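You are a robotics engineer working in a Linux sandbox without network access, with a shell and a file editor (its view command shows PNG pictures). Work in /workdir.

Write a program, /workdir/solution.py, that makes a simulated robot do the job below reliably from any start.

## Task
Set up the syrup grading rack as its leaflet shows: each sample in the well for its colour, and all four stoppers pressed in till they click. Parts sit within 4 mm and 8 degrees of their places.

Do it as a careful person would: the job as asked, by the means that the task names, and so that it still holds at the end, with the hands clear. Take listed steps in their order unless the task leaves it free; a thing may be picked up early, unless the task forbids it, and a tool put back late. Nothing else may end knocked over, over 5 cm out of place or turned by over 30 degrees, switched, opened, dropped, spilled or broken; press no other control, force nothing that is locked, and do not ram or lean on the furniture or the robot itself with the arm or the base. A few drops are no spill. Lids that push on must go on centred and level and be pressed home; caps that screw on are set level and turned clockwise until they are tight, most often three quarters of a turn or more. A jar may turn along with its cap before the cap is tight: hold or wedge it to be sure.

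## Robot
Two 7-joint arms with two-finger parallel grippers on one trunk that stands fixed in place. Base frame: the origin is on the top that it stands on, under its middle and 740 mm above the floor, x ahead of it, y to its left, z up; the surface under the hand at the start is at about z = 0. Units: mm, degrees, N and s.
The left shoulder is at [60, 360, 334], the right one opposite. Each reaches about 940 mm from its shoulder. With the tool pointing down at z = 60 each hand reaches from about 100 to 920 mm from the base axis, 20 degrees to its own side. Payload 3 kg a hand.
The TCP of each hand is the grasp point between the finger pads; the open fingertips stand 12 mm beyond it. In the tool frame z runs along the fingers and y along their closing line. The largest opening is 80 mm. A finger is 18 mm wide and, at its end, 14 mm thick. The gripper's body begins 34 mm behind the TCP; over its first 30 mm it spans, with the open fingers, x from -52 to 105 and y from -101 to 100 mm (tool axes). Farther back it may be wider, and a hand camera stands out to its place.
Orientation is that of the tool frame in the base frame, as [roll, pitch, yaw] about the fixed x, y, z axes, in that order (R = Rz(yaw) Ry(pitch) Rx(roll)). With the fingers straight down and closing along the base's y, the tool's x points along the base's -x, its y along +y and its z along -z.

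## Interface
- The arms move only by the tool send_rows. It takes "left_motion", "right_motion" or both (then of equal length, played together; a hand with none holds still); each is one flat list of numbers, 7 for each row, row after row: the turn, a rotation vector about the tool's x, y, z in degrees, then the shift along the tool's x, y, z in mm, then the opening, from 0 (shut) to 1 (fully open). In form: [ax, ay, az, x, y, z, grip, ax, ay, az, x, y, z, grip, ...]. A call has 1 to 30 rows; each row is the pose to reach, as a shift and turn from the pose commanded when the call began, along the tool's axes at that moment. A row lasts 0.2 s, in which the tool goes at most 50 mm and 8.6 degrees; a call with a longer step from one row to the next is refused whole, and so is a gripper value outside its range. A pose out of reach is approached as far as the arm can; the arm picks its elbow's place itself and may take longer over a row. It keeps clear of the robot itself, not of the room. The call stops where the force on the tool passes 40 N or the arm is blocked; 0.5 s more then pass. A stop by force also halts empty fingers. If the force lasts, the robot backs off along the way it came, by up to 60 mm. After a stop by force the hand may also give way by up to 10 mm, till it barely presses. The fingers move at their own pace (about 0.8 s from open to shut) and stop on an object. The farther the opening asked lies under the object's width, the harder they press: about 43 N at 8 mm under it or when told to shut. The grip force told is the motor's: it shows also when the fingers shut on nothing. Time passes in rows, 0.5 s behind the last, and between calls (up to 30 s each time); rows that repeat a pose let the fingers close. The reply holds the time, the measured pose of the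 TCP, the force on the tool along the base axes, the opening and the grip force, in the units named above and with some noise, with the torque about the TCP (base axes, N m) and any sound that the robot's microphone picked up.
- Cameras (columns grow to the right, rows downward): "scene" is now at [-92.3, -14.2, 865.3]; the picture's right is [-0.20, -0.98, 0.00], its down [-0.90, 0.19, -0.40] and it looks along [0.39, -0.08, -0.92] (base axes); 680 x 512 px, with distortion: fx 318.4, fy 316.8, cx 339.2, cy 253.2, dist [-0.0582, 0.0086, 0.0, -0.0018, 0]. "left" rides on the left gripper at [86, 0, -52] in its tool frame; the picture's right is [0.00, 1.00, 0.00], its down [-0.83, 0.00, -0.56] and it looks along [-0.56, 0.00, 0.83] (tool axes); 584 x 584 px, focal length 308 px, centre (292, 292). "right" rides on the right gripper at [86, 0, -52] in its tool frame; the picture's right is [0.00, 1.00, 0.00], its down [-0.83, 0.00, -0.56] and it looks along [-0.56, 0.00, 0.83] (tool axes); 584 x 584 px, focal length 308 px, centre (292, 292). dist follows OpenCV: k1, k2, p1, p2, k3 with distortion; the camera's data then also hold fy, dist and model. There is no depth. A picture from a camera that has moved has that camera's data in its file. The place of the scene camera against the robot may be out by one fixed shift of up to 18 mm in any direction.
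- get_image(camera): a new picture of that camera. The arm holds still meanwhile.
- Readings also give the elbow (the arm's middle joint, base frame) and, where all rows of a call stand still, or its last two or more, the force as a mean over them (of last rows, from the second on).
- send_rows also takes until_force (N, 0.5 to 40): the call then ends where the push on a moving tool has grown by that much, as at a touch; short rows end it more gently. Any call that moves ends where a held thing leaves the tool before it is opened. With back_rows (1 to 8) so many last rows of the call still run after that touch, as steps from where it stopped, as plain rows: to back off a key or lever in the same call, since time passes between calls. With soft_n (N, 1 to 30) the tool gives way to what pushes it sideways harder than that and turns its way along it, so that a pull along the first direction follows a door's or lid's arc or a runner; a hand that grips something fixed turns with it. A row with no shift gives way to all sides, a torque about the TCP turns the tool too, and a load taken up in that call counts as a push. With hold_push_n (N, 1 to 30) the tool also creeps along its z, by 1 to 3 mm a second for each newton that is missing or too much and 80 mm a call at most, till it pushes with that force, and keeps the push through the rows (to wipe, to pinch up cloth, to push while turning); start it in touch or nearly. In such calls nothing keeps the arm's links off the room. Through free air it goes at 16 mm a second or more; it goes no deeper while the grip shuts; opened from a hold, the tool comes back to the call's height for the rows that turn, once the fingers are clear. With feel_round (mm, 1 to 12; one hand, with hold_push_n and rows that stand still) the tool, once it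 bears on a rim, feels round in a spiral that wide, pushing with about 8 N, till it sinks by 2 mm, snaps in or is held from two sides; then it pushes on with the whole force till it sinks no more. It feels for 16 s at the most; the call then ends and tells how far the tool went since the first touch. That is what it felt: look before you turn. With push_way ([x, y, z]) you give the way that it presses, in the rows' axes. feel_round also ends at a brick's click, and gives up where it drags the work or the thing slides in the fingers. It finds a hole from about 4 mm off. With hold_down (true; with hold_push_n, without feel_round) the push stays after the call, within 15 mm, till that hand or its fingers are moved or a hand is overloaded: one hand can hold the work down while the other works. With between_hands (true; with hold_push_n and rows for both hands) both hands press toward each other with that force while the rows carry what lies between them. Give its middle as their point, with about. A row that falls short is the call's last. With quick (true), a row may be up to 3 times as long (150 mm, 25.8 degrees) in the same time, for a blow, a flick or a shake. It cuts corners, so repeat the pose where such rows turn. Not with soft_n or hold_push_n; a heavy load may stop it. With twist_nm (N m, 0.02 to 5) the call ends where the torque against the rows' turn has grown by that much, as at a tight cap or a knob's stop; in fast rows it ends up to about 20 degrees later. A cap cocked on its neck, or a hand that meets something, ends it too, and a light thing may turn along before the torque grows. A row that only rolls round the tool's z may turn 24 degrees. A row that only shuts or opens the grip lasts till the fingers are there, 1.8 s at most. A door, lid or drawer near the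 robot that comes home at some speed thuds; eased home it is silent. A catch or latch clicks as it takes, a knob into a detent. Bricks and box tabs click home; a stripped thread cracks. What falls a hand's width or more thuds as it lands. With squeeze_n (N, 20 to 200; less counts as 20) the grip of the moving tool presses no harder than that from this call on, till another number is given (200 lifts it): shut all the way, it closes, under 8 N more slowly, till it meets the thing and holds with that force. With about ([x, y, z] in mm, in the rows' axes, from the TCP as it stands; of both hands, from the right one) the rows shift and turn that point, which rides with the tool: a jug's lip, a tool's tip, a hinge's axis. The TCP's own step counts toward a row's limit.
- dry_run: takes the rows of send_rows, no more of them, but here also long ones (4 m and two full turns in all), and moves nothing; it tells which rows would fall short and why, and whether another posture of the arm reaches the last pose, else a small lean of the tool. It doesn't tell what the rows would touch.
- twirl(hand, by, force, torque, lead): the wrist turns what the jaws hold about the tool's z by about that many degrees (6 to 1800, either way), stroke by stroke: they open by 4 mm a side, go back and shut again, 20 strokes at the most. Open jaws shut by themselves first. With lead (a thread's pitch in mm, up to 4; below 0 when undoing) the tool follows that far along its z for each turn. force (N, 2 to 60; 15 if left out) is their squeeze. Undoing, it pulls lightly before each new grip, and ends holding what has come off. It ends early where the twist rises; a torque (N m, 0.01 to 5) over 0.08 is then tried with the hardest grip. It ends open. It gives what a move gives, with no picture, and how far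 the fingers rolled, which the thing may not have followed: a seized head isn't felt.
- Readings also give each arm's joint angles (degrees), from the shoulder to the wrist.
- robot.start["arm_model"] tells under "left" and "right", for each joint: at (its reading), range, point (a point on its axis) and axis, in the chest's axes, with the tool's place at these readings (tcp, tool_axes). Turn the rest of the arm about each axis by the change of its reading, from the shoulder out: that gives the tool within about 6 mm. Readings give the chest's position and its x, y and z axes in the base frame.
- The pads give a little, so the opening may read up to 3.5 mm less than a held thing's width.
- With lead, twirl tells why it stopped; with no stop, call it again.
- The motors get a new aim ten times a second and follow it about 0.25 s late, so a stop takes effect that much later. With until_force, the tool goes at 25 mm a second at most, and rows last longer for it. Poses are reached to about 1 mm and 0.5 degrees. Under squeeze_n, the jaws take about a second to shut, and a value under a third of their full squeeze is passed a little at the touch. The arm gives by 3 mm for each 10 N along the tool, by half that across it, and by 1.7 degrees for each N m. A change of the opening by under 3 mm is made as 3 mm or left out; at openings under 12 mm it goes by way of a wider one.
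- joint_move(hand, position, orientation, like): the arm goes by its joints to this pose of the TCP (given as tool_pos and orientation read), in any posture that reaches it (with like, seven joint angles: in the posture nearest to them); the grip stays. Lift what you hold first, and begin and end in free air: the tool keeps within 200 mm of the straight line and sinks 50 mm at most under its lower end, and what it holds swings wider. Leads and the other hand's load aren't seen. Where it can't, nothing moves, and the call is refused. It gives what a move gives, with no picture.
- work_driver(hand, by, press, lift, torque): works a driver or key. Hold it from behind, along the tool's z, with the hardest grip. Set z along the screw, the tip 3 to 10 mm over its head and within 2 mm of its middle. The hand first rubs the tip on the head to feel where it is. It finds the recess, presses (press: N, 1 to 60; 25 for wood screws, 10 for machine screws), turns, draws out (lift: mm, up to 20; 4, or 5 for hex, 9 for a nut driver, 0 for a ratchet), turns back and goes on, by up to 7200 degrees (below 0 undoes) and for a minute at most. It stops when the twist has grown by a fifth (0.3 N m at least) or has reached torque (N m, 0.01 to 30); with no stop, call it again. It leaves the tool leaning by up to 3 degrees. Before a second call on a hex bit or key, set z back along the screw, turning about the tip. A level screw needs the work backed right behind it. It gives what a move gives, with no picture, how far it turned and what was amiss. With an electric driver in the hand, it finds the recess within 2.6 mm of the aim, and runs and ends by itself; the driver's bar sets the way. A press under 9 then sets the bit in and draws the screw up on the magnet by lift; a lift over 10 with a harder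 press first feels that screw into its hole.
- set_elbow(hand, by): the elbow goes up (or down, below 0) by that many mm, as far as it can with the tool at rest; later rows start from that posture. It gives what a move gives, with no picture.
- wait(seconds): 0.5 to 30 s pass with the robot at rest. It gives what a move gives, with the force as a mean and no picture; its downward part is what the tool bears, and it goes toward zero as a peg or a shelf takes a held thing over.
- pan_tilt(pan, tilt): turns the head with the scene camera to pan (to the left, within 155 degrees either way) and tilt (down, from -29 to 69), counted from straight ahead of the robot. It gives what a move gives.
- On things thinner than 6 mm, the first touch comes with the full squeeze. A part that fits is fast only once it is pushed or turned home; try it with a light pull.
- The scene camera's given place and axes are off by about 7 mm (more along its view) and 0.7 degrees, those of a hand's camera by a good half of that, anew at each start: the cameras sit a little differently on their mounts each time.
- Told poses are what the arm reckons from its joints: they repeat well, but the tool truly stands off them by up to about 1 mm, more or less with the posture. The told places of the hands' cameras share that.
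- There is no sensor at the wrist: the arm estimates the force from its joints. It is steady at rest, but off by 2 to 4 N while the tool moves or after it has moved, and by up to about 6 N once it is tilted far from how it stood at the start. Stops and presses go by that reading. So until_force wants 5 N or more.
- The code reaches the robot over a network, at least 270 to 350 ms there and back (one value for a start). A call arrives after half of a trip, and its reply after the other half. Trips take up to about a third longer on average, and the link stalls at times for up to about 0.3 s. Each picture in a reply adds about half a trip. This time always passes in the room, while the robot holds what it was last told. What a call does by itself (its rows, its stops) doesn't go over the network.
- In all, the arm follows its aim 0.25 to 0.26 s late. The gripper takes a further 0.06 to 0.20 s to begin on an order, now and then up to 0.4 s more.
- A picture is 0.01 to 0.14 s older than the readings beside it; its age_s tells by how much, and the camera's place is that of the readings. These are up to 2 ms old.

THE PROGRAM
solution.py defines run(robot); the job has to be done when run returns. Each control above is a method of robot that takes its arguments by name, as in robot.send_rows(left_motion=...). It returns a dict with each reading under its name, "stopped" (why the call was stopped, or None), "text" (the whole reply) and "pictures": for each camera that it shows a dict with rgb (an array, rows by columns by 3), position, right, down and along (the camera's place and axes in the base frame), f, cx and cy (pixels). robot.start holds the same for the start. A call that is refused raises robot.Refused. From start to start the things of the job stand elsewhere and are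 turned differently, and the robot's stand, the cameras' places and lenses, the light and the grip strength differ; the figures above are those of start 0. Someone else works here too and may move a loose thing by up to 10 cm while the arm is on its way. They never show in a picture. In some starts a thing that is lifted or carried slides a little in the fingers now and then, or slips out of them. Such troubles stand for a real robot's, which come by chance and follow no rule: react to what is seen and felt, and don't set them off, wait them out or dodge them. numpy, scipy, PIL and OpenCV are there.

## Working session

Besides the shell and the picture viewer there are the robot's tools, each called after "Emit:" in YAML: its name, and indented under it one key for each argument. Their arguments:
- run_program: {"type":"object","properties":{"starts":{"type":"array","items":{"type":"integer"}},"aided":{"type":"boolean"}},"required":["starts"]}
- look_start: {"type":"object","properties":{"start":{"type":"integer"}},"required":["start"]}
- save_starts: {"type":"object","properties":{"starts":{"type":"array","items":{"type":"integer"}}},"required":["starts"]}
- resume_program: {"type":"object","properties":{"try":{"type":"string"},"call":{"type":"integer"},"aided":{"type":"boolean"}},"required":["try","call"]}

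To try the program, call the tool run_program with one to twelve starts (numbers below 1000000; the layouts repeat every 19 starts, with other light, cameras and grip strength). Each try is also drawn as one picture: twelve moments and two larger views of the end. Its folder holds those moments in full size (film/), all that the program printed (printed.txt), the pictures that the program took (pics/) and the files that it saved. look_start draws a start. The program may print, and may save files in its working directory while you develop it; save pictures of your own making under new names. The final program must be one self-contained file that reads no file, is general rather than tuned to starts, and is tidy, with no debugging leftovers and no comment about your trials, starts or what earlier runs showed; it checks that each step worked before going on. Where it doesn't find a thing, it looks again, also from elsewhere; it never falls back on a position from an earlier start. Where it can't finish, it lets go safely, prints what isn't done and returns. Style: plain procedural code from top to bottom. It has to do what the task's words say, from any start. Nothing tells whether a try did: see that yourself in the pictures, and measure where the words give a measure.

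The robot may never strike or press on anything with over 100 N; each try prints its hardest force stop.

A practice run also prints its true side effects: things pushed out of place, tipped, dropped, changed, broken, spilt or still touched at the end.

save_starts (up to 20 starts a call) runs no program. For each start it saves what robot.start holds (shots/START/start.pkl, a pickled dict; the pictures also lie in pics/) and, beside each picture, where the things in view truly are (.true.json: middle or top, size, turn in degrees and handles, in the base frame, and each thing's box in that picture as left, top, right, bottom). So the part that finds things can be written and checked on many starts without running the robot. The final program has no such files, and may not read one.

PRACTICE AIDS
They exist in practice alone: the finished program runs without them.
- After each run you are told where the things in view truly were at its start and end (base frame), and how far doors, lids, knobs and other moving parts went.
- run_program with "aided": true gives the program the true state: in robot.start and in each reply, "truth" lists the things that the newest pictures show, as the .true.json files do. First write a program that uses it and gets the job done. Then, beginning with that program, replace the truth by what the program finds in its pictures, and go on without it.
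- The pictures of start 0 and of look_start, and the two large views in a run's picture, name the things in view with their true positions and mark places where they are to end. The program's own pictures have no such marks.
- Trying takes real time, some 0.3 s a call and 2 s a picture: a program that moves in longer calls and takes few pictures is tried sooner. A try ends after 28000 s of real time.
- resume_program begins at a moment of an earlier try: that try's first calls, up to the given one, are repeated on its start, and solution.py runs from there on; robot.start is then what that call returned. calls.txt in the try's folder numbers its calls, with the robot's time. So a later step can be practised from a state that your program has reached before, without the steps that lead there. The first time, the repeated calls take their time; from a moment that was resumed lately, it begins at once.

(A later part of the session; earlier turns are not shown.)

View /tmp/a.png

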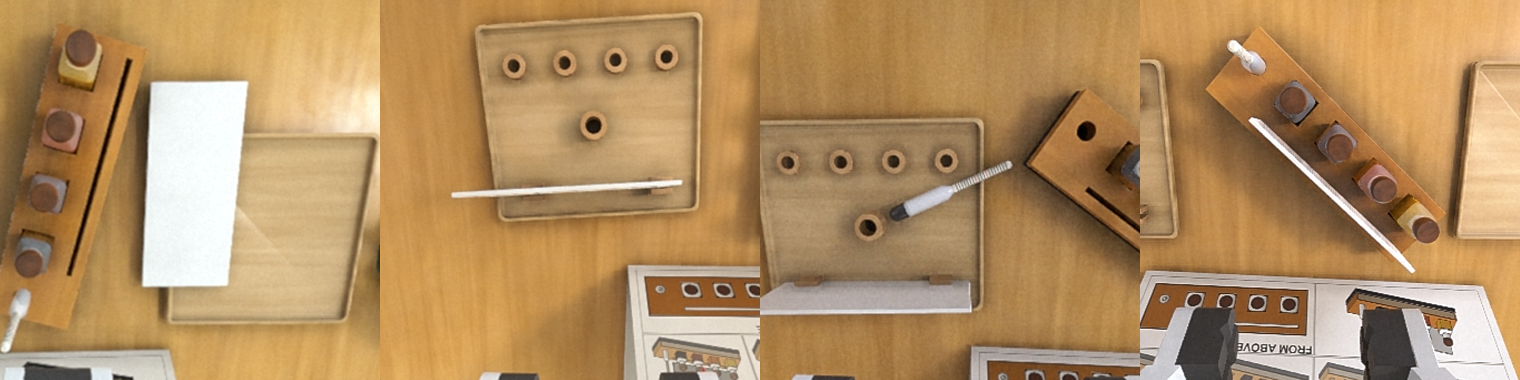

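```bash
cd /workdir; ls; ls runs | tail -30; wc -l src/*.py; cat src/10_head.py src/20_geom.py src/25_shapes.py
```

```text
__pycache__
dev
pics
runs
shots
solution.py
src
start0
022_start38
022_start45
022_start51
022_start52
022_start54
023_start60
024_start61
024_start65
025_start77
025_start82
025_start85
025_start86
025_start88
025_start91
026_start107
026_start45
026_start87
026_start93
026_start94
027_start45
028_start114
028_start116
028_start117
028_start118
028_start119
028_start121
028_start122
028_start127
028_start128
028_start130
   26 src/10_head.py
   74 src/20_geom.py
   99 src/25_shapes.py
  342 src/30_motion.py
   96 src/40_views.py
  162 src/45_fit.py
   78 src/50_rack.py
  235 src/55_find.py
  260 src/60_plan.py
  227 src/70_stock.py
  335 src/80_job.py
 1934 total
"""Sets up the syrup grading rack: four samples, four stoppers, the hydrometer, the backing plate.

Units are mm, degrees and N. A tool pose is a place with a heading (the way that the hand camera
faces) and a lean about the closing line (above 0 with the camera side up).
"""
from itertools import cycle, permutations, product
from types import SimpleNamespace as Record

import cv2
import numpy as np
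from scipy.spatial.transform import Rotation

HANDS = ("left", "right")
UP = np.array([0.0, 0.0, 1.0])
HIGH = 320.0  # a height of the TCP that clears everything on the table
PARKED = np.array([20.0, -42.0, 0.0, 72.0, 0.0, 90.0, -45.0])  # joint angles of an arm put away, high up

# The rack in its own frame: x runs from the golden well to the round hole, y toward the slot.
RACK_TOP, RACK_FLOOR, RACK_HALF = 40.0, 16.0, (135.0, 40.0)
WELLS, WELL_HALF = [(-105.0, -12.0), (-50.0, -12.0), (5.0, -12.0), (60.0, -12.0)], 15.8
HOLE, HOLE_RADIUS = (112.0, -12.0), 8.6
SLOT, SLOT_HALF = (-22.5, 27.0), (101.2, 2.6)

# A stopper's origin is the middle of its cap; that of the other things is the middle of their foot.
SAMPLE_TOP, CAP_HALF, STOPPER_FOOT, TRAY_FLOOR = 73.0, 6.5, 16.5, 6.0


# ---------------------------------------------------------------- geometry

def turn(axis, degrees):
    return Rotation.from_euler(axis, degrees, degrees=True).as_matrix()


def spin(vector):
    return Rotation.from_rotvec(vector, degrees=True).as_matrix()


def spin_of(matrix):
    return Rotation.from_matrix(matrix).as_rotvec(degrees=True)


def tool_axes(heading, lean):
    return turn("z", heading) @ turn("y", 180.0 + lean)


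def wrap(angle, period=360.0):
    return (angle + period / 2) % period - period / 2


def length(vector):
    return np.linalg.norm(vector, axis=-1)


def unit(vector):
    return vector / np.maximum(length(vector), 1e-9)[..., None]


def bearing(vector):
    return np.degrees(np.arctan2(vector[..., 1], vector[..., 0]))


def way(degrees):
    angle = np.radians(degrees)
    return np.stack([np.cos(angle), np.sin(angle), 0 * angle], -1)


def placed(pose, points):
    """Points of a level thing with the pose (x, y, z, yaw), in the base frame."""
    return np.asarray(points, float) @ turn("z", pose[3]).T + pose[:3]


def corners(low, high):
    return np.array([[x, y, z] for x in (low[0], high[0]) for y in (low[1], high[1])
                     for z in (low[2], high[2])], float)


def line_marks(start, end, count):
    """Marks along an edge: rows of a point and the edge's direction there."""
    start, end = np.array(start, float), np.array(end, float)
    share = (np.arange(count)[:, None] + 0.5) / count
    return np.hstack([start + share * (end - start), np.tile(unit(end - start), (count, 1))])


def ring_marks(x, y, z, radius, count):
    angles = (np.arange(count) + 0.5) * 360.0 / count
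    return np.hstack([radius * way(angles) + [x, y, z], way(angles + 90)])


def frame_marks(x, y, z, half_x, half_y, pitch, inset=1.5):
    """Marks round a level rectangle, counter-clockwise."""
    sides = []
    for angle, out, half in ((0, half_x, half_y), (90, half_y, half_x), (180, half_x, half_y), (270, half_y, half_x)):
        middle, along = np.array([x, y, z]) + out * way(angle), (half - inset) * way(angle + 90)
        sides.append(line_marks(middle - along, middle + along, max(2, int(2 * half / pitch))))
    return np.vstack(sides)


def moved_marks(marks, axes, origin):
    return np.hstack([marks[:, :3] @ axes.T + origin, marks[:, 3:6] @ axes.T])


# ---------------------------------------------------------------- things

def lathe(profile, count=24):
    """Vertices of a body of revolution from (radius, z) pairs."""
    return np.vstack([radius * way(np.arange(count) * 360.0 / count) + z * UP for radius, z in profile])


def skin(low, high, pitch):
    """Points all over the faces of a box."""
    ticks = [np.linspace(a, b, max(2, int((b - a) / pitch) + 2)) for a, b in zip(low, high)]
    grid = np.stack(np.meshgrid(*ticks), -1).reshape(-1, 3)
    return grid[((grid == low) | (grid == high)).any(1)]


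def rod(radius, low, high, pitch=5.0, count=12):
    return lathe([(radius, z) for z in np.linspace(low, high, int((high - low) / pitch) + 2)], count)


def leaflet_face():
    across, up = np.meshgrid(np.linspace(-210, 210, 43), np.linspace(0, 1, 29))
    return np.stack([across, 123 * up, 265 * up], -1).reshape(-1, 3)


def tray_points():
    rim = frame_marks(0, -3, 12, 114, 99, 5, 0)[:, :3]
    sockets = [lathe([(11, 14)], 8) + [x, -63, 0] for x in (-72, -24, 24, 72)]
    clips = [skin((x - 12, 55, 6), (x + 12, 75, 20), 8) for x in (-70, 70)]
    return np.vstack([rim, rim - [0, 0, 6], rod(12, 6, 30)] + sockets + clips)


CLOUDS = {
    "rack": skin((-137, -42, 0), (137, 42, RACK_TOP), 8),
    "sample": np.vstack([skin((-15, -15, 0), (15, 15, 54), 6), rod(9.8, 57, 73), [[0, 0, 73]]]),
    "stopper": np.vstack([rod(11.5, -6.5, 6.5), rod(5.5, -16.5, -9, count=6), [[0, 0, 6.5]]]),
    "hydrometer": np.vstack([rod(8, 0, 62, count=8), rod(4, 66, 131, 4, 4)]),
    "plate": skin((-100, -2, 0), (100, 2, 90), 7),
    "leaflet": leaflet_face(),
    "tray": tray_points(),
}


def new_thing(kind, origin, axes=np.eye(3)):
    return Record(kind=kind, origin=np.array(origin, float), axes=axes, well=0,
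                  in_rack=False, pressed=False, home=False)


def cloud_of(thing):
    return CLOUDS[thing.kind] @ thing.axes.T + thing.origin


def obstacles(job, arm, without=None):
    """Points on everything that is known to stand in an arm's way."""
    load = arm.load and arm.load.thing
    clouds = [cloud_of(thing) for thing in job.things if thing is not without and thing is not load]
    return np.vstack(clouds + [job.clutter, job.body] + [other.at_rest for other in job.arms if other is not arm])


def hand_boxes(opening):
    """The hand as boxes (low, high) in the tool frame: fingers, body, lead, camera and wrist."""
    boxes = []
    for half_x, inner, outer, low, high in ((9.5, 0, 15, -6, 12), (10, 2, 21, -18, -6), (11, 6, 27, -34, -18)):
        boxes.append([(-half_x, opening / 2 + inner, low), (half_x, opening / 2 + outer, high)])
        boxes.append([(-half_x, -opening / 2 - outer, low), (half_x, -opening / 2 - inner, high)])
    boxes += [[(-23, -102, -60), (23, 102, -34)], [(-32, -102, -150), (32, 102, -60)],
              [(-53, -17, -97), (-23, 17, -48)], [(23, -9, -106), (80, 9, -70)],
              [(70, -17, -97), (110, 17, -48)], [(-46, -46, -260), (46, 46, -100)]]
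    return np.array(boxes, float)


GUARD = np.array([[(-57.0, -20.0, -97.0), (0.0, 20.0, -34.0)]])  # what the robot adds to the hand to guard itself


def box_gap(boxes, origin, axes, points, table=2.0):
    """The least distance (up to 30) from boxes that ride with a tool to the points; below 0 if they meet the table."""
    middle, half = boxes.mean(1), (boxes[:, 1] - boxes[:, 0]) / 2
    if (origin[2] + middle @ axes[2] - half @ np.abs(axes[2])).min() < table:
        return -1.0
    local = (points - origin) @ axes
    local = local[((local > boxes[:, 0].min(0) - 30) & (local < boxes[:, 1].max(0) + 30)).all(1)]
    out = np.abs(local[:, None] - middle) - half
    return (length(np.maximum(out, 0)) + np.minimum(out.max(-1), 0)).min(initial=30.0)


def robot_points(arms):
    """The arms' feet and columns with the margin that the robot keeps from them, and the foot of the mast."""
    foot = lathe([(90 if 55 < z < 125 else 86, z) for z in range(0, 140, 12)], 48)
    column = lathe([(84, z) for z in range(150, 280, 16)], 32)
    return np.vstack([foot + arm.shoulder + [9, -4 * arm.side, 0] for arm in arms]
                     + [column + arm.shoulder for arm in arms] + [skin((-90, -60, 0), (80, 60, 120), 15)])


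def parked_points(arm):
    """The shoulder and the upper arm of a parked arm."""
    _, _, hinges, axes = forward(arm, PARKED)
    ball = lathe([(62 * np.cos(angle), 62 * np.sin(angle)) for angle in np.linspace(-1.3, 1.3, 7)], 14)
    middles = [hinges[1] + along * axes[1] for along in (-68, -34, 0, 34, 68)]
    middles += [hinges[1] + share * (hinges[3] - hinges[1]) for share in (0.2, 0.4, 0.6)]
    return np.vstack([ball + middle for middle in middles])
```

```bash
cd /workdir; cat src/30_motion.py src/40_views.py
```

```text
# ---------------------------------------------------------------- arms

class Setback(Exception):
    """A step didn't work out as planned."""


def new_arm(start, hand):
    model, chest = start["arm_model"][hand], np.array(start["chest position"])
    axes = unit(np.array(model["axis"], float))
    cross = np.array([np.cross(np.eye(3), axis) for axis in axes])
    points = np.array(model["point"], float) + chest
    arm = Record(hand=hand, side=1 if hand == "left" else -1, zero=np.array(model["at"], float),
                 limits=np.array(model["range"], float), points=points, axes=axes, cross=cross,
                 shoulder=points[0] * [1, 1, 0], tcp=np.array(model["tcp"], float) + chest,
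                 tool=Rotation.from_matrix(np.array(model["tool_axes"], float).T).as_matrix(),
                 opening=80.0, load=None, mount=np.zeros(6), heading=None, parked=False)
    arm.at_rest = parked_points(arm)
    return arm


def forward(arm, joints):
    """The tool's place and axes, and each joint's point and axis, at these joint angles."""
    angles = np.radians(joints - arm.zero)[:, None, None]
    steps = np.eye(3) + np.sin(angles) * arm.cross + (1 - np.cos(angles)) * (arm.cross @ arm.cross)
    rotation, shift, points, axes = np.eye(3), np.zeros(3), np.empty((7, 3)), np.empty((7, 3))
    for i in range(7):
        points[i], axes[i] = rotation @ arm.points[i] + shift, rotation @ arm.axes[i]
        rotation = rotation @ steps[i]
        shift = points[i] - rotation @ arm.points[i]
    return rotation @ arm.tcp + shift, rotation @ arm.tool, points, axes


def joints_toward(arm, joints, pose):
    """The joint angles nearest to these that reach a pose close by, as the arm itself picks them."""
    goal = tool_axes(pose[3], pose[4])
    for _ in range(3):
        tcp, tool, hinges, axes = forward(arm, joints)
        skew = goal @ tool.T - tool @ goal.T
        error = np.r_[(pose[:3] - tcp) / 300, skew[2, 1] / 2, skew[0, 2] / 2, skew[1, 0] / 2]
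        jacobian = np.vstack([np.cross(axes, tcp - hinges).T / 300, axes.T])
        joints = joints + np.degrees(jacobian.T @ np.linalg.solve(jacobian @ jacobian.T + 1e-4 * np.eye(6), error))
    return joints, length(error) < 0.01


def spare_range(arm, joints):
    """Degrees left to the nearest joint limit, or to a straight elbow."""
    return min(np.minimum(joints - arm.limits[:, 0], arm.limits[:, 1] - joints).min(), joints[3] - 36)


def links_clear(arm, joints, points):
    hinges = forward(arm, joints)[2]
    forearm = hinges[3] + np.linspace(0, 1, 7)[:, None] * (hinges[4] - hinges[3])
    tall = points[points[:, 2] > forearm[:, 2].min() - 85]
    return forearm[:, 2].min() > 90 and length(tall[:, None] - forearm).min(initial=99) > 70


def posture_after(arm, joints, poses, points, spare=2.0):
    """The joint angles after these poses, or None where a joint runs out or the forearm meets something."""
    for pose in poses:
        before = joints
        joints, reached = joints_toward(arm, joints, pose)
        if not reached or spare_range(arm, joints) < spare or np.abs(joints - before).max() > 35 \
                or not links_clear(arm, joints, points):
            return None
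    return joints


def least_spare(arm, joints, poses):
    """The spare range at the tightest of these poses."""
    return min(spare_range(arm, joints := joints_toward(arm, joints, pose)[0]) for pose in poses)


def natural_joints(arm, pose):
    """The posture with the elbow up that reaches a pose, or None."""
    pose = headings_for(arm, pose)
    facing = bearing(pose[:3] - arm.shoulder)
    joints = np.array([-arm.side * facing, 15, 0, 130, 0, 35, arm.side * (pose[3] - facing)])
    start = np.r_[forward(arm, joints)[0], pose[3], 0]
    for share in np.linspace(0, 1, 7)[1:]:
        joints, reached = joints_toward(arm, joints, start + share * (pose - start))
    return joints if reached and spare_range(arm, joints) > 3 else None


def tool_now(job, arm):
    return np.array(job.now[arm.hand + "_tool_pos"], float), turn("xyz", job.now[arm.hand + "_orientation"])


def joints_now(job, arm):
    return np.array(job.now[arm.hand + "_joint angles"], float)


def width_now(job, arm):
    return job.now[arm.hand + "_grip_width"]


def pose_now(job, arm, near=None):
    """The measured pose as (x, y, z, heading, lean), the heading counted on through whole turns."""
    place, axes = tool_now(job, arm)
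    near = arm.heading if near is None else near
    near = bearing(place - arm.shoulder) + arm.side * joints_now(job, arm)[6] if near is None else near
    heading = near + wrap(bearing(axes[:, 1]) - 90 - near)
    return np.r_[place, heading, np.degrees(np.arctan2(axes[2, 0], -axes[2, 2]))]


def shifted(pose, shift):
    return pose + np.r_[shift, 0, 0]


def leg(start, end, pace=40.0):
    """Poses from start to end that begin and end gently, at most pace mm apart."""
    change = end - start
    rows = max(length(change[:3]) / pace, length(change[3:]) / 7.5)
    count = int(np.ceil(rows * 1.2)) + (rows > 1)
    weights = np.minimum(1.0, 0.5 * np.minimum(np.arange(count) + 1, count - np.arange(count)))
    return [start + share * change for share in np.cumsum(weights) / weights.sum()] if count else [end]


def route(arm, start, end, height, timing):
    """Up to a height, across while keeping off the shoulder, and down. The hand turns early, on the way or late."""
    top = max(height, start[2], end[2])
    first, last = np.r_[start[:2], top, start[3:]], np.r_[end[:2], top, end[3:]]
    middle = {"early": np.r_[first[:3], last[3:]], "late": np.r_[last[:3], first[3:]]}.get(timing)
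    stops = [start, first, last, end] if middle is None else [start, first, middle, last, end]
    poses = []
    for a, b in zip(stops, stops[1:]):
        if np.abs(a - b).max() < 0.05:
            continue
        near = [min(length(pose[:2] - arm.shoulder[:2]), 350.0) for pose in (a, b)]
        for pose in leg(a, b, 36.0):
            share = length(pose[:2] - a[:2]) / max(length(b[:2] - a[:2]), 1e-6)
            out = pose[:2] - arm.shoulder[:2]
            pose[:2] += unit(out) * max(0.0, near[0] + share * (near[1] - near[0]) - length(out))
            before = poses[-1] if poses else start
            poses += list(np.linspace(before, pose, 2 + int(length(pose[:3] - before[:3]) / 42))[1:])
    return poses or [end]


def headings_for(arm, pose):
    """The pose with its heading put into the range of the arm's last joint."""
    facing = bearing(pose[:3] - arm.shoulder)
    middle = facing + arm.side * arm.limits[6].mean()
    return np.r_[pose[:3], middle + wrap(pose[3] - middle), pose[4]]


def gap_at(boxes, pose, points):
    return box_gap(boxes, pose[:3], tool_axes(pose[3], pose[4]), points)


def find_route(arm, joints, start, end, points, boxes, spare=2.0):
    """The lowest route that the joints can follow and that clears everything: (poses, joints at its end)."""
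    end = headings_for(arm, end)
    under = -min((corners(*box) @ tool_axes(0, lean)[2]).min() for box in boxes for lean in (start[4], end[4]))
    near = length(end[:2] - start[:2]) < 100 and abs(end[3] - start[3]) < 30
    for clear in (30.0, 65.0, 90.0, 120.0, 150.0, 210.0, 300.0)[0 if near else 2:]:
        for timing in ("along", "late", "early"):
            poses = route(arm, start, end, clear + max(under, 12.0), timing)
            crossing = [pose for pose in poses
                        if min(np.abs(pose - other)[[0, 1, 3, 4]].max() for other in (start, end)) > 1]
            if all(gap_at(boxes, pose, points) > 14 for pose in crossing):
                reached = posture_after(arm, joints, poses, points, spare)
                if reached is not None:
                    return poses, reached
    return None, None


def rows_for(job, arm, poses):
    place, axes = tool_now(job, arm)
    rows = [np.r_[spin_of(axes.T @ tool_axes(pose[3], pose[4])), axes.T @ (pose[:3] - place), arm.opening / 80]
            for pose in poses]
    return {arm.hand + "_motion": [float(value) for value in np.concatenate(rows)]}


def send(job, arm, poses, **options):
    """Plays poses in one call and returns why it was stopped, if it was."""
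    try:
        job.now = job.robot.send_rows(**rows_for(job, arm, poses), **options)
    except job.robot.Refused as refusal:
        raise Setback(f"a move of the {arm.hand} arm was refused: {refusal}")
    job.clicked |= "snap" in job.now["text"]
    arm.heading, arm.parked = pose_now(job, arm, poses[len(poses) // 2][3])[3], False
    return job.now["stopped"]


def is_at(job, arm, pose, within):
    return length(tool_now(job, arm)[0] - pose[:3]) < within


def follow(job, arm, poses):
    """Plays a path through free air."""
    calls = -(-len(poses) // 22)
    for part in np.array_split(np.array(poses), calls):
        stopped = send(job, arm, list(part))
        if stopped or not is_at(job, arm, part[-1], 6):
            raise Setback(f"the {arm.hand} arm didn't get to {part[-1].round()} ({stopped})")


def go_straight(job, arm, pose, pace=40.0):
    follow(job, arm, leg(pose_now(job, arm), pose, pace))


def reachable(job, arm, poses):
    """Asks the robot whether the arm gets through these poses from where it is."""
    steps = unit(np.diff([pose_now(job, arm), *poses], axis=0))
    bends = np.r_[length(np.diff(steps, axis=0)), 9.0] + 0.1 * (np.arange(len(poses)) % 6 == 5)
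    keep = np.sort(np.argsort(-bends)[:30])
    try:
        return "fall short" not in job.robot.dry_run(**rows_for(job, arm, [poses[i] for i in keep]))["text"]
    except job.robot.Refused:
        return False


def load_box(hold):
    cloud = CLOUDS[hold.thing.kind] @ hold.axes.T + hold.origin
    return np.array([[cloud.min(0), cloud.max(0)]])


def carried_boxes(arm):
    """The hand's boxes, and one round its load."""
    if arm.load is None:
        return hand_boxes(max(arm.opening, 30.0))
    return np.concatenate([hand_boxes(max(arm.load.width, 30.0)), load_box(arm.load)])


def at_height(pose, height):
    return np.r_[pose[:2], height, pose[3:]]


def rise(job, arm, height):
    """Straight up, as far as the arm gets."""
    pose = pose_now(job, arm)
    if pose[2] < height - 2:
        send(job, arm, leg(pose, at_height(pose, height)))


def swing_is_clear(job, arm, start, end):
    points, boxes = obstacles(job, arm), hand_boxes(80.0)
    for share in np.linspace(0, 1, 16)[1:]:
        joints = start + share * (end - start)
        tcp, tool = forward(arm, joints)[:2]
        if tcp[2] < 200 or box_gap(boxes, tcp, tool, points) < 20 or not links_clear(arm, joints, points):
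            return False
    return True


def joint_move(job, arm, joints):
    tcp, tool = forward(arm, joints)[:2]
    orientation = Rotation.from_matrix(tool).as_euler("xyz", degrees=True)
    try:
        job.now = job.robot.joint_move(hand=arm.hand, position=tcp.tolist(), orientation=orientation.tolist(),
                                       like=joints.tolist())
    except job.robot.Refused as refusal:
        raise Setback(f"the {arm.hand} arm can't swing to {tcp.round()}: {refusal}")
    arm.heading, arm.parked = None, False
    if job.now["stopped"]:
        raise Setback(f"the {arm.hand} arm was stopped in a swing: {job.now['stopped']}")


def swing(job, arm, joints):
    """Takes the empty hand by the joints to a posture high over the table."""
    for height in (HIGH, HIGH + 70, HIGH + 140):
        rise(job, arm, height)
        if swing_is_clear(job, arm, joints_now(job, arm), joints):
            break
    start = joints_now(job, arm)
    try:
        joint_move(job, arm, joints)
    except Setback:
        if job.now["stopped"]:
            raise
        for share in (0.33, 0.67, 1.0):
            joint_move(job, arm, start + share * (joints - start))


def swung(job, arm, joints):
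    """Swings the arm to a posture and tells if the robot had a way there."""
    try:
        swing(job, arm, joints)
    except Setback:
        if job.now["stopped"]:
            raise
        return False
    return True


def park(job, arm):
    """Puts the arm away over its own shoulder."""
    if not arm.parked:
        swing(job, arm, PARKED)
        arm.parked = True


def make_room(job, arm):
    for other in job.arms:
        if other is not arm:
            park(job, other)


def posture_above(job, arm, pose, joints):
    """The posture high over a pose from which the arm comes down to it with these joint angles."""
    pose = headings_for(arm, pose)
    points, boxes = obstacles(job, arm), hand_boxes(30.0)
    for height in (HIGH, HIGH - 50, HIGH - 100):
        poses = leg(pose, at_height(pose, max(height, pose[2])))
        above = posture_after(arm, joints, poses, points)
        if above is not None and gap_at(boxes, poses[-1], points) > 25:
            return above
    return None


def route_to(job, arm, pose):
    """A route from where the hand is, if need be one that leaves the joints little to spare."""
    where = (arm, joints_now(job, arm), pose_now(job, arm), pose, obstacles(job, arm), carried_boxes(arm))
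    poses, joints = find_route(*where, 5.0)
    return find_route(*where, 0.5) if poses is None else (poses, joints)


def travel(job, arm, pose):
    """Brings the hand to a pose over whatever stands about."""
    poses, _ = route_to(job, arm, pose)
    if poses is None:
        raise Setback(f"the {arm.hand} arm has no way to {pose.round()}")
    follow(job, arm, poses)


def bring_hand(job, arm, pose):
    """Brings the empty hand to a pose, in a natural posture."""
    make_room(job, arm)
    joints = natural_joints(arm, pose)
    above = None if joints is None else posture_above(job, arm, pose, joints)
    if above is None:
        raise Setback(f"the {arm.hand} arm can't reach {pose.round()}")
    poses, after = route_to(job, arm, pose)
    if poses is None or np.abs(after - joints).max() > 25:
        swing(job, arm, above)
        poses = leg(pose_now(job, arm), headings_for(arm, pose))
    follow(job, arm, poses)


def set_opening(job, arm, opening):
    arm.opening = opening
    job.now = job.robot.send_rows(**{arm.hand + "_motion": [0.0] * 6 + [opening / 80]})

# ---------------------------------------------------------------- pictures

def camera_of(picture):
    axes = np.array([picture["right"], picture["down"], picture["along"]], float).T
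    return np.array(picture["position"], float), Rotation.from_matrix(axes).as_matrix()


def view_of(picture, arm, place, axes, opening):
    """A hand camera's picture, with the tool's pose when it was taken."""
    eye, camera = camera_of(picture)
    rgb = cv2.GaussianBlur(np.asarray(picture["rgb"], np.float32), (0, 0), 0.7)
    view = Record(arm=arm, told=(eye, camera), focal=float(picture["f"]), rgb=rgb, place=place, tool=axes,
                  opening=opening, centre=np.array([picture["cx"], picture["cy"]]) - 0.5)
    aim(view, arm.mount)
    return view


def aim(view, mount):
    """Sets the camera's true place and axes from the error of its mount."""
    eye, camera = view.told
    view.eye, view.axes, view.free = eye + camera @ mount[:3], camera @ spin(mount[3:]), None


def look(job, arm):
    picture = job.robot.get_image(camera=arm.hand)["pictures"][arm.hand]
    return view_of(picture, arm, *tool_now(job, arm), width_now(job, arm))


def project(view, points):
    local = (points - view.eye) @ view.axes
    return view.focal * local[..., :2] / np.maximum(local[..., 2:], 3.0) + view.centre


def values_at(image, pixels):
    """Values of an image at pixels in an array of any shape; 0 outside it."""
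    flat = pixels.reshape(-1, 2).astype(np.float32)
    padded = np.vstack([flat, np.zeros((-len(flat) % 1024, 2), np.float32)]).reshape(-1, 1024, 2)
    values = cv2.remap(image, padded, None, cv2.INTER_LINEAR)
    return values.reshape((-1,) + image.shape[2:])[:len(flat)].reshape(pixels.shape[:-1] + image.shape[2:])


def blot(mask, view, vertices, margin):
    """Clears the pixels of a mask that a convex body covers."""
    hull = cv2.convexHull(np.clip(project(view, vertices), -4000, 4000).round().astype(np.int32))
    cv2.fillConvexPoly(mask, hull, 0)
    cv2.polylines(mask, [hull], True, 0, 2 * margin + 1)


def free_pixels(view):
    """1 where the hand doesn't hide the room."""
    if view.free is None:
        view.free = np.pad(np.ones(np.subtract(view.rgb.shape[:2], 4), np.uint8), 2)
        for box in hand_boxes(view.opening)[:7]:
            blot(view.free, view, corners(*box) @ view.tool.T + view.place, 3 if view.arm.mount.any() else 16)
    return view.free


def plan_grid(low, high, pitch):
    """Points of a level grid, x along the columns."""
    xs, ys = (np.arange(a, b + 0.01, pitch) for a, b in zip(low, high))
    return np.stack([*np.meshgrid(xs, ys), np.zeros((len(ys), len(xs)))], -1)


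def from_above(view, image, points):
    """An image laid out on a grid of points, and where it is valid."""
    pixels = project(view, points)
    return values_at(image, pixels), values_at(free_pixels(view), pixels) > 0


def find_edges(view, marks, reach, free):
    """The strongest edge within reach pixels across each mark: its pixel, normal and contrast, and if it's in sight."""
    pixels = project(view, marks[:, :3])
    along = unit(project(view, marks[:, :3] + 0.5 * marks[:, 3:6]) - pixels)
    normals, steps = along[:, ::-1] * [1, -1], np.arange(-reach - 1, reach + 1.1, 0.5)
    line = pixels[:, None] + normals[:, None] * steps[:, None]
    colours = sum(values_at(view.rgb, line + shift * along[:, None]) for shift in (-1, 0, 1)) / 3
    slope = length(colours[:, 2:] - colours[:, :-2]) / np.sqrt(colours[:, 1:-1].mean(-1) + 30)
    before, here, after = slope[:, :-2], slope[:, 1:-1], slope[:, 2:]
    peaks = here * (here >= before) * (here > after) / (1 + (steps[2:-2] / reach) ** 2)
    index, best = np.arange(len(marks)), peaks.argmax(1)
    before, here, after = before[index, best], here[index, best], after[index, best]
    offsets = steps[2:-2][best] + 0.25 * np.clip((before - after) / np.minimum(before - 2 * here + after, -1e-6), -1, 1)
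    visible = (values_at(free, pixels) > 0) & ((marks[:, :3] - view.eye) @ view.axes[:, 2] > 20)
    return pixels + normals * offsets[:, None], normals, here * (peaks[index, best] > 0), visible


def solve(misfit, state, start, spread, scale, rounds=3):
    """Lessens errors in pixels, heeding those over the scale less, with a state that is expected near its start."""
    for _ in range(rounds):
        errors = misfit(state)
        slopes = np.array([misfit(state + step) - errors for step in 0.01 * np.eye(len(state))]) / 0.01
        weighted = slopes / (1 + (errors / scale) ** 2)
        state = state - np.linalg.solve(weighted @ slopes.T + np.diag(spread ** -2.0),
                                        weighted @ errors + (state - start) / spread ** 2)
    return state
```

```bash
cd /workdir; cat src/45_fit.py src/50_rack.py
```

```text
# ---------------------------------------------------------------- fitting shapes to pictures

def with_normal(marks, normal):
    return np.hstack([marks, np.tile(normal, (len(marks), 1))])


def sample_shape():
    square = np.vstack([9.95 * 2 ** 0.5 * way(45.0 + angle) + 5 * way(angle + np.linspace(0, 90, 5))
                        for angle in (0, 90, 180, 270)])
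    body = np.vstack([square + 2.5 * UP, square + 50.4 * UP, lathe([(9.6, 61)])])
    side = with_normal(line_marks((15.1, -10, 50.4), (15.1, 10, 50.4), 10), (1, 0, 0.1))
    shoulder = [(side.reshape(-1, 3) @ turn("z", angle).T).reshape(-1, 9) for angle in (0, 90, 180, 270)]
    rings = [with_normal(ring_marks(0, 0, SAMPLE_TOP, radius, 24), UP) for radius in (9.6, 7.1)]
    return Record(parts=[body, lathe([(9.6, 61), (9.6, SAMPLE_TOP)])], creases=np.vstack(shoulder + rings))


def stopper_shape():
    rings = [with_normal(ring_marks(0, 0, z, radius, count), np.sign(z) * UP)
             for radius, z, count in ((10.05, CAP_HALF, 20), (10.55, -7.0, 14), (5.0, -STOPPER_FOOT, 10))]
    return Record(parts=[lathe([(10.55, -7), (11.6, 0), (11.35, 3.6), (10.05, CAP_HALF)]),
                         lathe([(6, -CAP_HALF), (5, -STOPPER_FOOT)], 16)], creases=np.vstack(rings))


def rack_marks():
    wells = [frame_marks(x, y, RACK_TOP, WELL_HALF, WELL_HALF, 4, 2.5) for x, y in WELLS]
    return np.vstack(wells + [ring_marks(*HOLE, RACK_TOP, HOLE_RADIUS, 20), frame_marks(*SLOT, RACK_TOP, *SLOT_HALF, 6),
                              frame_marks(0, 0, RACK_TOP, *RACK_HALF, 7, 4)])


SHAPES = {
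    "sample": sample_shape(),
    "stopper": stopper_shape(),
    "hydrometer": Record(parts=[lathe([(6.5, 0), (8, 10), (8, 59), (3.7, 68)], 16),
                                lathe([(3.7, 68), (3.7, 129), (2, 131)], 16)], creases=np.zeros((0, 9))),
    "plate": Record(parts=[corners((-100, -2, 0), (100, 2, 90))], creases=np.zeros((0, 9))),
    "rack": Record(parts=[corners((-135, -40, 0), (135, 40, RACK_TOP))], creases=with_normal(rack_marks(), UP)),
    "leaflet": Record(parts=[np.array([[x, y, z] for x in (-210, 210) for y, z in ((0, 0), (123, 265))], float)],
                      creases=np.zeros((0, 9))),
}


def parts_of(thing):
    return [part @ thing.axes.T + thing.origin for part in SHAPES[thing.kind].parts]


def marks_of(view, thing):
    """The outlines and creases that a thing shows to a camera, in the thing's own frame."""
    shape, eye = SHAPES[thing.kind], (view.eye - thing.origin) @ thing.axes
    marks = [shape.creases[((eye - shape.creases[:, :3]) * shape.creases[:, 6:]).sum(1) > 0, :6]]
    nearer = []
    for part in sorted(shape.parts * (thing.kind != "rack"), key=lambda part: length(part.mean(0) - eye)):
        pixels = project(view, part @ thing.axes.T + thing.origin)
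        order = cv2.convexHull(pixels.astype(np.float32), returnPoints=False).ravel()
        sides = np.roll(part[order], -1, 0) - part[order]
        spans = np.minimum(length(np.roll(pixels[order], -1, 0) - pixels[order]), 800) + 1e-6
        ends = np.cumsum(spans)
        stops = np.linspace(0, ends[-1], int(np.clip(ends[-1] / 3, 16, 40 + ends[-1] / 10)), endpoint=False) + 1e-7
        index = np.searchsorted(ends, stops)
        share = 1 - (ends[index] - stops) / spans[index]
        outline = np.hstack([part[order][index] + share[:, None] * sides[index], unit(sides[index])])
        for hull in nearer:
            shown = project(view, outline[:, :3] @ thing.axes.T + thing.origin)
            outline = outline[[cv2.pointPolygonTest(hull, tuple(pixel), True) < -1 for pixel in shown.tolist()]]
        marks.append(outline)
        nearer.append(pixels[order].astype(np.float32))
    return np.vstack(marks)


def middle_of(thing):
    points = np.vstack(parts_of(thing))
    return (points.min(0) + points.max(0)) / 2


def blot_thing(mask, view, thing, above=0.0):
    """Clears the pixels of a mask that a thing covers with what it has above a height."""
    for part in parts_of(thing) if thing.kind in SHAPES else []:
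        if part[:, 2].max() > above and ((part - view.eye) @ view.axes[:, 2]).min() > 5:
            blot(mask, view, np.maximum(part, [-np.inf, -np.inf, above]), 2)


def share_shown(thing, view, free):
    return values_at(free, project(view, cloud_of(thing))).mean()


def sights_of(thing, views, others):
    """The pictures that show a thing, each with a mask that is 1 where neither the hand nor other things hide it."""
    middle, sights = middle_of(thing), []
    clouds = [(other, cloud_of(other)) for other in others if other is not thing]
    nearest = [(other, cloud[length(cloud - middle).argmin()]) for other, cloud in clouds]
    for view in views:
        if (middle - view.eye) @ view.axes[:, 2] > 30 and share_shown(thing, view, free_pixels(view)) > 0:
            free = free_pixels(view).copy()
            for other, point in nearest:
                if thing.kind == "rack" or (view.eye - point) @ (point - middle) > 0:
                    blot_thing(free, view, other, RACK_TOP * (thing.kind == "rack"))
            sights.append((view, free))
    return sights


def plain_sights(thing, views, others, share):
    """The sights that show at least this share of a thing."""
    return [sight for sight in sights_of(thing, views, others) if share_shown(thing, *sight) > share]


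def cap_match(stopper, view, free):
    """How well the dark red pixels round a stopper match its cap, from -1 to 1; NaN where much of the cap is hidden."""
    zoom = 2 * length(stopper.origin - view.eye) / view.focal
    middle, ticks = project(view, stopper.origin), (np.arange(81) - 40) / zoom
    pixels = middle + np.stack(np.meshgrid(ticks, ticks), -1)
    shown = values_at(free, pixels) > 0
    cap, plug = (cv2.convexHull(((project(view, part) - middle) * zoom + 40).round().astype(np.int32))
                 for part in parts_of(stopper))
    expected = cv2.fillConvexPoly(np.zeros((81, 81), np.uint8), cap, 1)
    if (view.eye - stopper.origin) @ stopper.axes[:, 2] < -CAP_HALF:
        cv2.fillConvexPoly(expected, plug, 0)
    if (shown * expected).sum() <= 0.5 * expected.sum():
        return np.nan
    cue = np.log(values_at(view.rgb, pixels)[shown] + 10) @ [1.0, -2.5, 1.0]
    cue = np.clip(cue, *np.percentile(cue, (40, 82)))
    return np.mean((cue - cue.mean()) * expected[shown]) / (cue.std() * expected[shown].std() + 1e-6)


def fit(thing, sights, spread, reaches, frame=None, floor=-np.inf):
    """A copy of a thing, moved so that its edges over a floor meet those in the pictures.

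    The spread tells how far it may be off: shifts and turns along its own axes or a frame's. The reaches are in mm.
    The copy's support is the share of its edges that each picture confirms, its score that of all together.
    """
    found, state, spread = Record(**vars(thing)), np.zeros(6), np.array(spread, float)
    frame = thing.axes if frame is None else frame

    def pose(state):
        return spin(frame @ state[3:]) @ thing.axes, thing.origin + frame @ state[:3]

    def errors_in(edge, axes, origin):
        return ((project(edge.view, edge.points @ axes.T + origin) - edge.pixels) * edge.normals).sum(1)

    def misfit(state):
        axes, origin = pose(state)
        return np.concatenate([errors_in(edge, axes, origin) * edge.weights for edge in edges] + [[]])

    for reach in (*reaches, 0.0):
        edges = []
        for view, free in sights:
            marks = marks_of(view, found)
            in_room = moved_marks(marks, found.axes, found.origin)
            pixels_per_mm = view.focal / length(found.origin - view.eye)
            pixels, normals, contrast, visible = find_edges(view, in_room, max(2.0, round(reach * pixels_per_mm)), free)
            visible &= in_room[:, 2] > floor
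            edges.append(Record(view=view, points=marks[visible, :3], pixels=pixels[visible], normals=normals[visible],
                                weights=np.clip(contrast[visible] - 0.25, 0, 1), slack=0.8 + 0.25 * pixels_per_mm))
        if reach:
            state = solve(misfit, state, np.zeros(6), spread, 0.5 + reach * 0.4, 2)
            found.axes, found.origin = pose(state)
    confirmed = [edge.weights * np.exp(-(errors_in(edge, *pose(state)) / edge.slack) ** 2) for edge in edges]
    found.support = np.array([values.sum() / (len(values) + 5) for values in confirmed])
    found.score = sum(map(np.sum, confirmed)) / (sum(map(len, confirmed)) + 10)
    if thing.kind == "stopper":
        matches = np.array([cap_match(found, *sight) for sight in sights])
        found.score = (found.score + np.nansum(matches) / (np.isfinite(matches).sum() + 0.1)) / 2
    return found

# ---------------------------------------------------------------- finding the rack, and the cameras' mounts

def rack_pattern(yaw, pitch):
    """The rack's top as a pattern: 1 in its openings, below 0 on the wood between them."""
    x, y, _ = np.moveaxis(plan_grid((-144, -144), (144, 144), pitch) @ turn("z", yaw), -1, 0)
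    dark = (abs(x - SLOT[0]) < SLOT_HALF[0]) & (abs(y - SLOT[1]) < SLOT_HALF[1])
    dark |= np.hypot(x - HOLE[0], y - HOLE[1]) < HOLE_RADIUS
    for well in WELLS:
        dark |= np.maximum(abs(x - well[0]), abs(y - well[1])) < WELL_HALF
    wood = (abs(x) < RACK_HALF[0] - 2) & (abs(y) < RACK_HALF[1] - 2) & ~dark
    return (dark / dark.sum() - wood / wood.sum()).astype(np.float32)


def spot_rack(view, middle, span, yaws):
    """The best match of the rack's pattern within a span round a place: (score, pose)."""
    pitch = 2.0
    grid = plan_grid(middle[:2] - span - 144, middle[:2] + span + 144, pitch)
    red, valid = from_above(view, np.log(view.rgb[..., 0] + 10), grid + RACK_TOP * UP)
    around = cv2.morphologyEx(np.where(valid, red, 0), cv2.MORPH_CLOSE, np.ones((25, 25), np.uint8))
    dark = (np.clip((around - red - 0.15) / 0.3, 0, 1) * valid).astype(np.float32)
    best = (-1.0, None)
    for yaw in yaws:
        _, score, _, (column, row) = cv2.minMaxLoc(cv2.matchTemplate(dark, rack_pattern(yaw, pitch), cv2.TM_CCORR))
        best = max(best, (score, np.r_[grid[row + 72, column + 72], yaw]), key=lambda entry: entry[0])
    return best


def finger_marks(opening):
    """Edges of the black pads, in the tool's frame."""
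    edges = [((8.8, 9.4, -3.5), (8.8, 9.4, 7.5)), ((-7, 8.6, -5.5), (7, 8.6, -5.5)),
             ((8.8, 3, 9.55), (8.8, 12, 9.55)), ((-8.8, 1.5, -5.55), (-8.8, 6.5, -5.55))]
    marks = np.vstack([line_marks(start, end, 6) for start, end in edges]) + [0, opening / 2, 0, 0, 0, 0]
    return np.vstack([marks, marks * [1, -1, 1, 1, -1, 1]])


def calibrate(arm, views, guess):
    """Fits the error of a hand camera's mount to its pictures of the rack and the fingers. Returns the rack's pose."""
    spotted = [(view, *spot_rack(view, guess, 24, guess[3] + np.arange(-4, 4.1, 1.0))) for view in views]
    outline = corners((-135, -40, RACK_TOP), (135, 40, RACK_TOP))[::2]
    seen = [(view, project(view, placed(pose, outline))) for view, score, pose in spotted if score > 0.45]
    if len(seen) < 3:
        raise Setback(f"the {arm.hand} camera didn't see the rack often enough")
    # The state: the rack's pose, the mount's error, and the arm's own small error in each picture.
    start = np.r_[guess, np.zeros(6 + 6 * len(seen))]
    spread = np.r_[30, 30, 0.01, 10, 5, 5, 5, 0.4, 0.4, 0.4, np.tile([0.5, 0.5, 0.5, 0.08, 0.08, 0.08], len(seen))]

    def shown(state, index, marks, on_rack):
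        view = seen[index][0]
        aim(view, state[4:10] + on_rack * state[10:].reshape(-1, 6)[index])
        return moved_marks(marks, *((turn("z", state[3]), state[:3]) if on_rack else (view.tool, view.place)))

    def corner_errors(state):
        marks = np.hstack([outline, outline])
        return np.concatenate([(project(view, shown(state, index, marks, True)[:, :3]) - pixels).ravel() / 3
                               for index, (view, pixels) in enumerate(seen)])

    def edge_errors(state):
        return np.concatenate([((project(seen[index][0], shown(state, index, marks, on_rack)[:, :3]) - pixels)
                                * normals).sum(1) for index, marks, on_rack, pixels, normals in edges])

    state = solve(corner_errors, start, start, spread, 3.0, 5)
    for reach in (5.0, 3.0, 3.0, 2.0, 1.5):
        arm.mount, edges = state[4:10], []
        for (index, (view, _)), on_rack in product(enumerate(seen), (True, False) if reach < 5 else (True,)):
            marks = rack_marks() if on_rack else finger_marks(view.opening)
            pixels, normals, contrast, visible = find_edges(view, shown(state, index, marks, on_rack),
                                                            reach if on_rack else 2 * reach, free_pixels(view))
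            good = (visible | (not on_rack)) & (contrast > 0.5)
            edges.append((index, marks[good], on_rack, pixels[good], normals[good]))
        state = solve(edge_errors, state, start, spread, reach / 3)
    errors = np.abs(edge_errors(state))
    if np.median(errors) > 0.7 or len(errors) < 400:
        raise Setback(f"the {arm.hand} camera's pictures of the rack don't agree")
    arm.mount = state[4:10]
    for view in views:
        aim(view, arm.mount)
    return state[:4]
```

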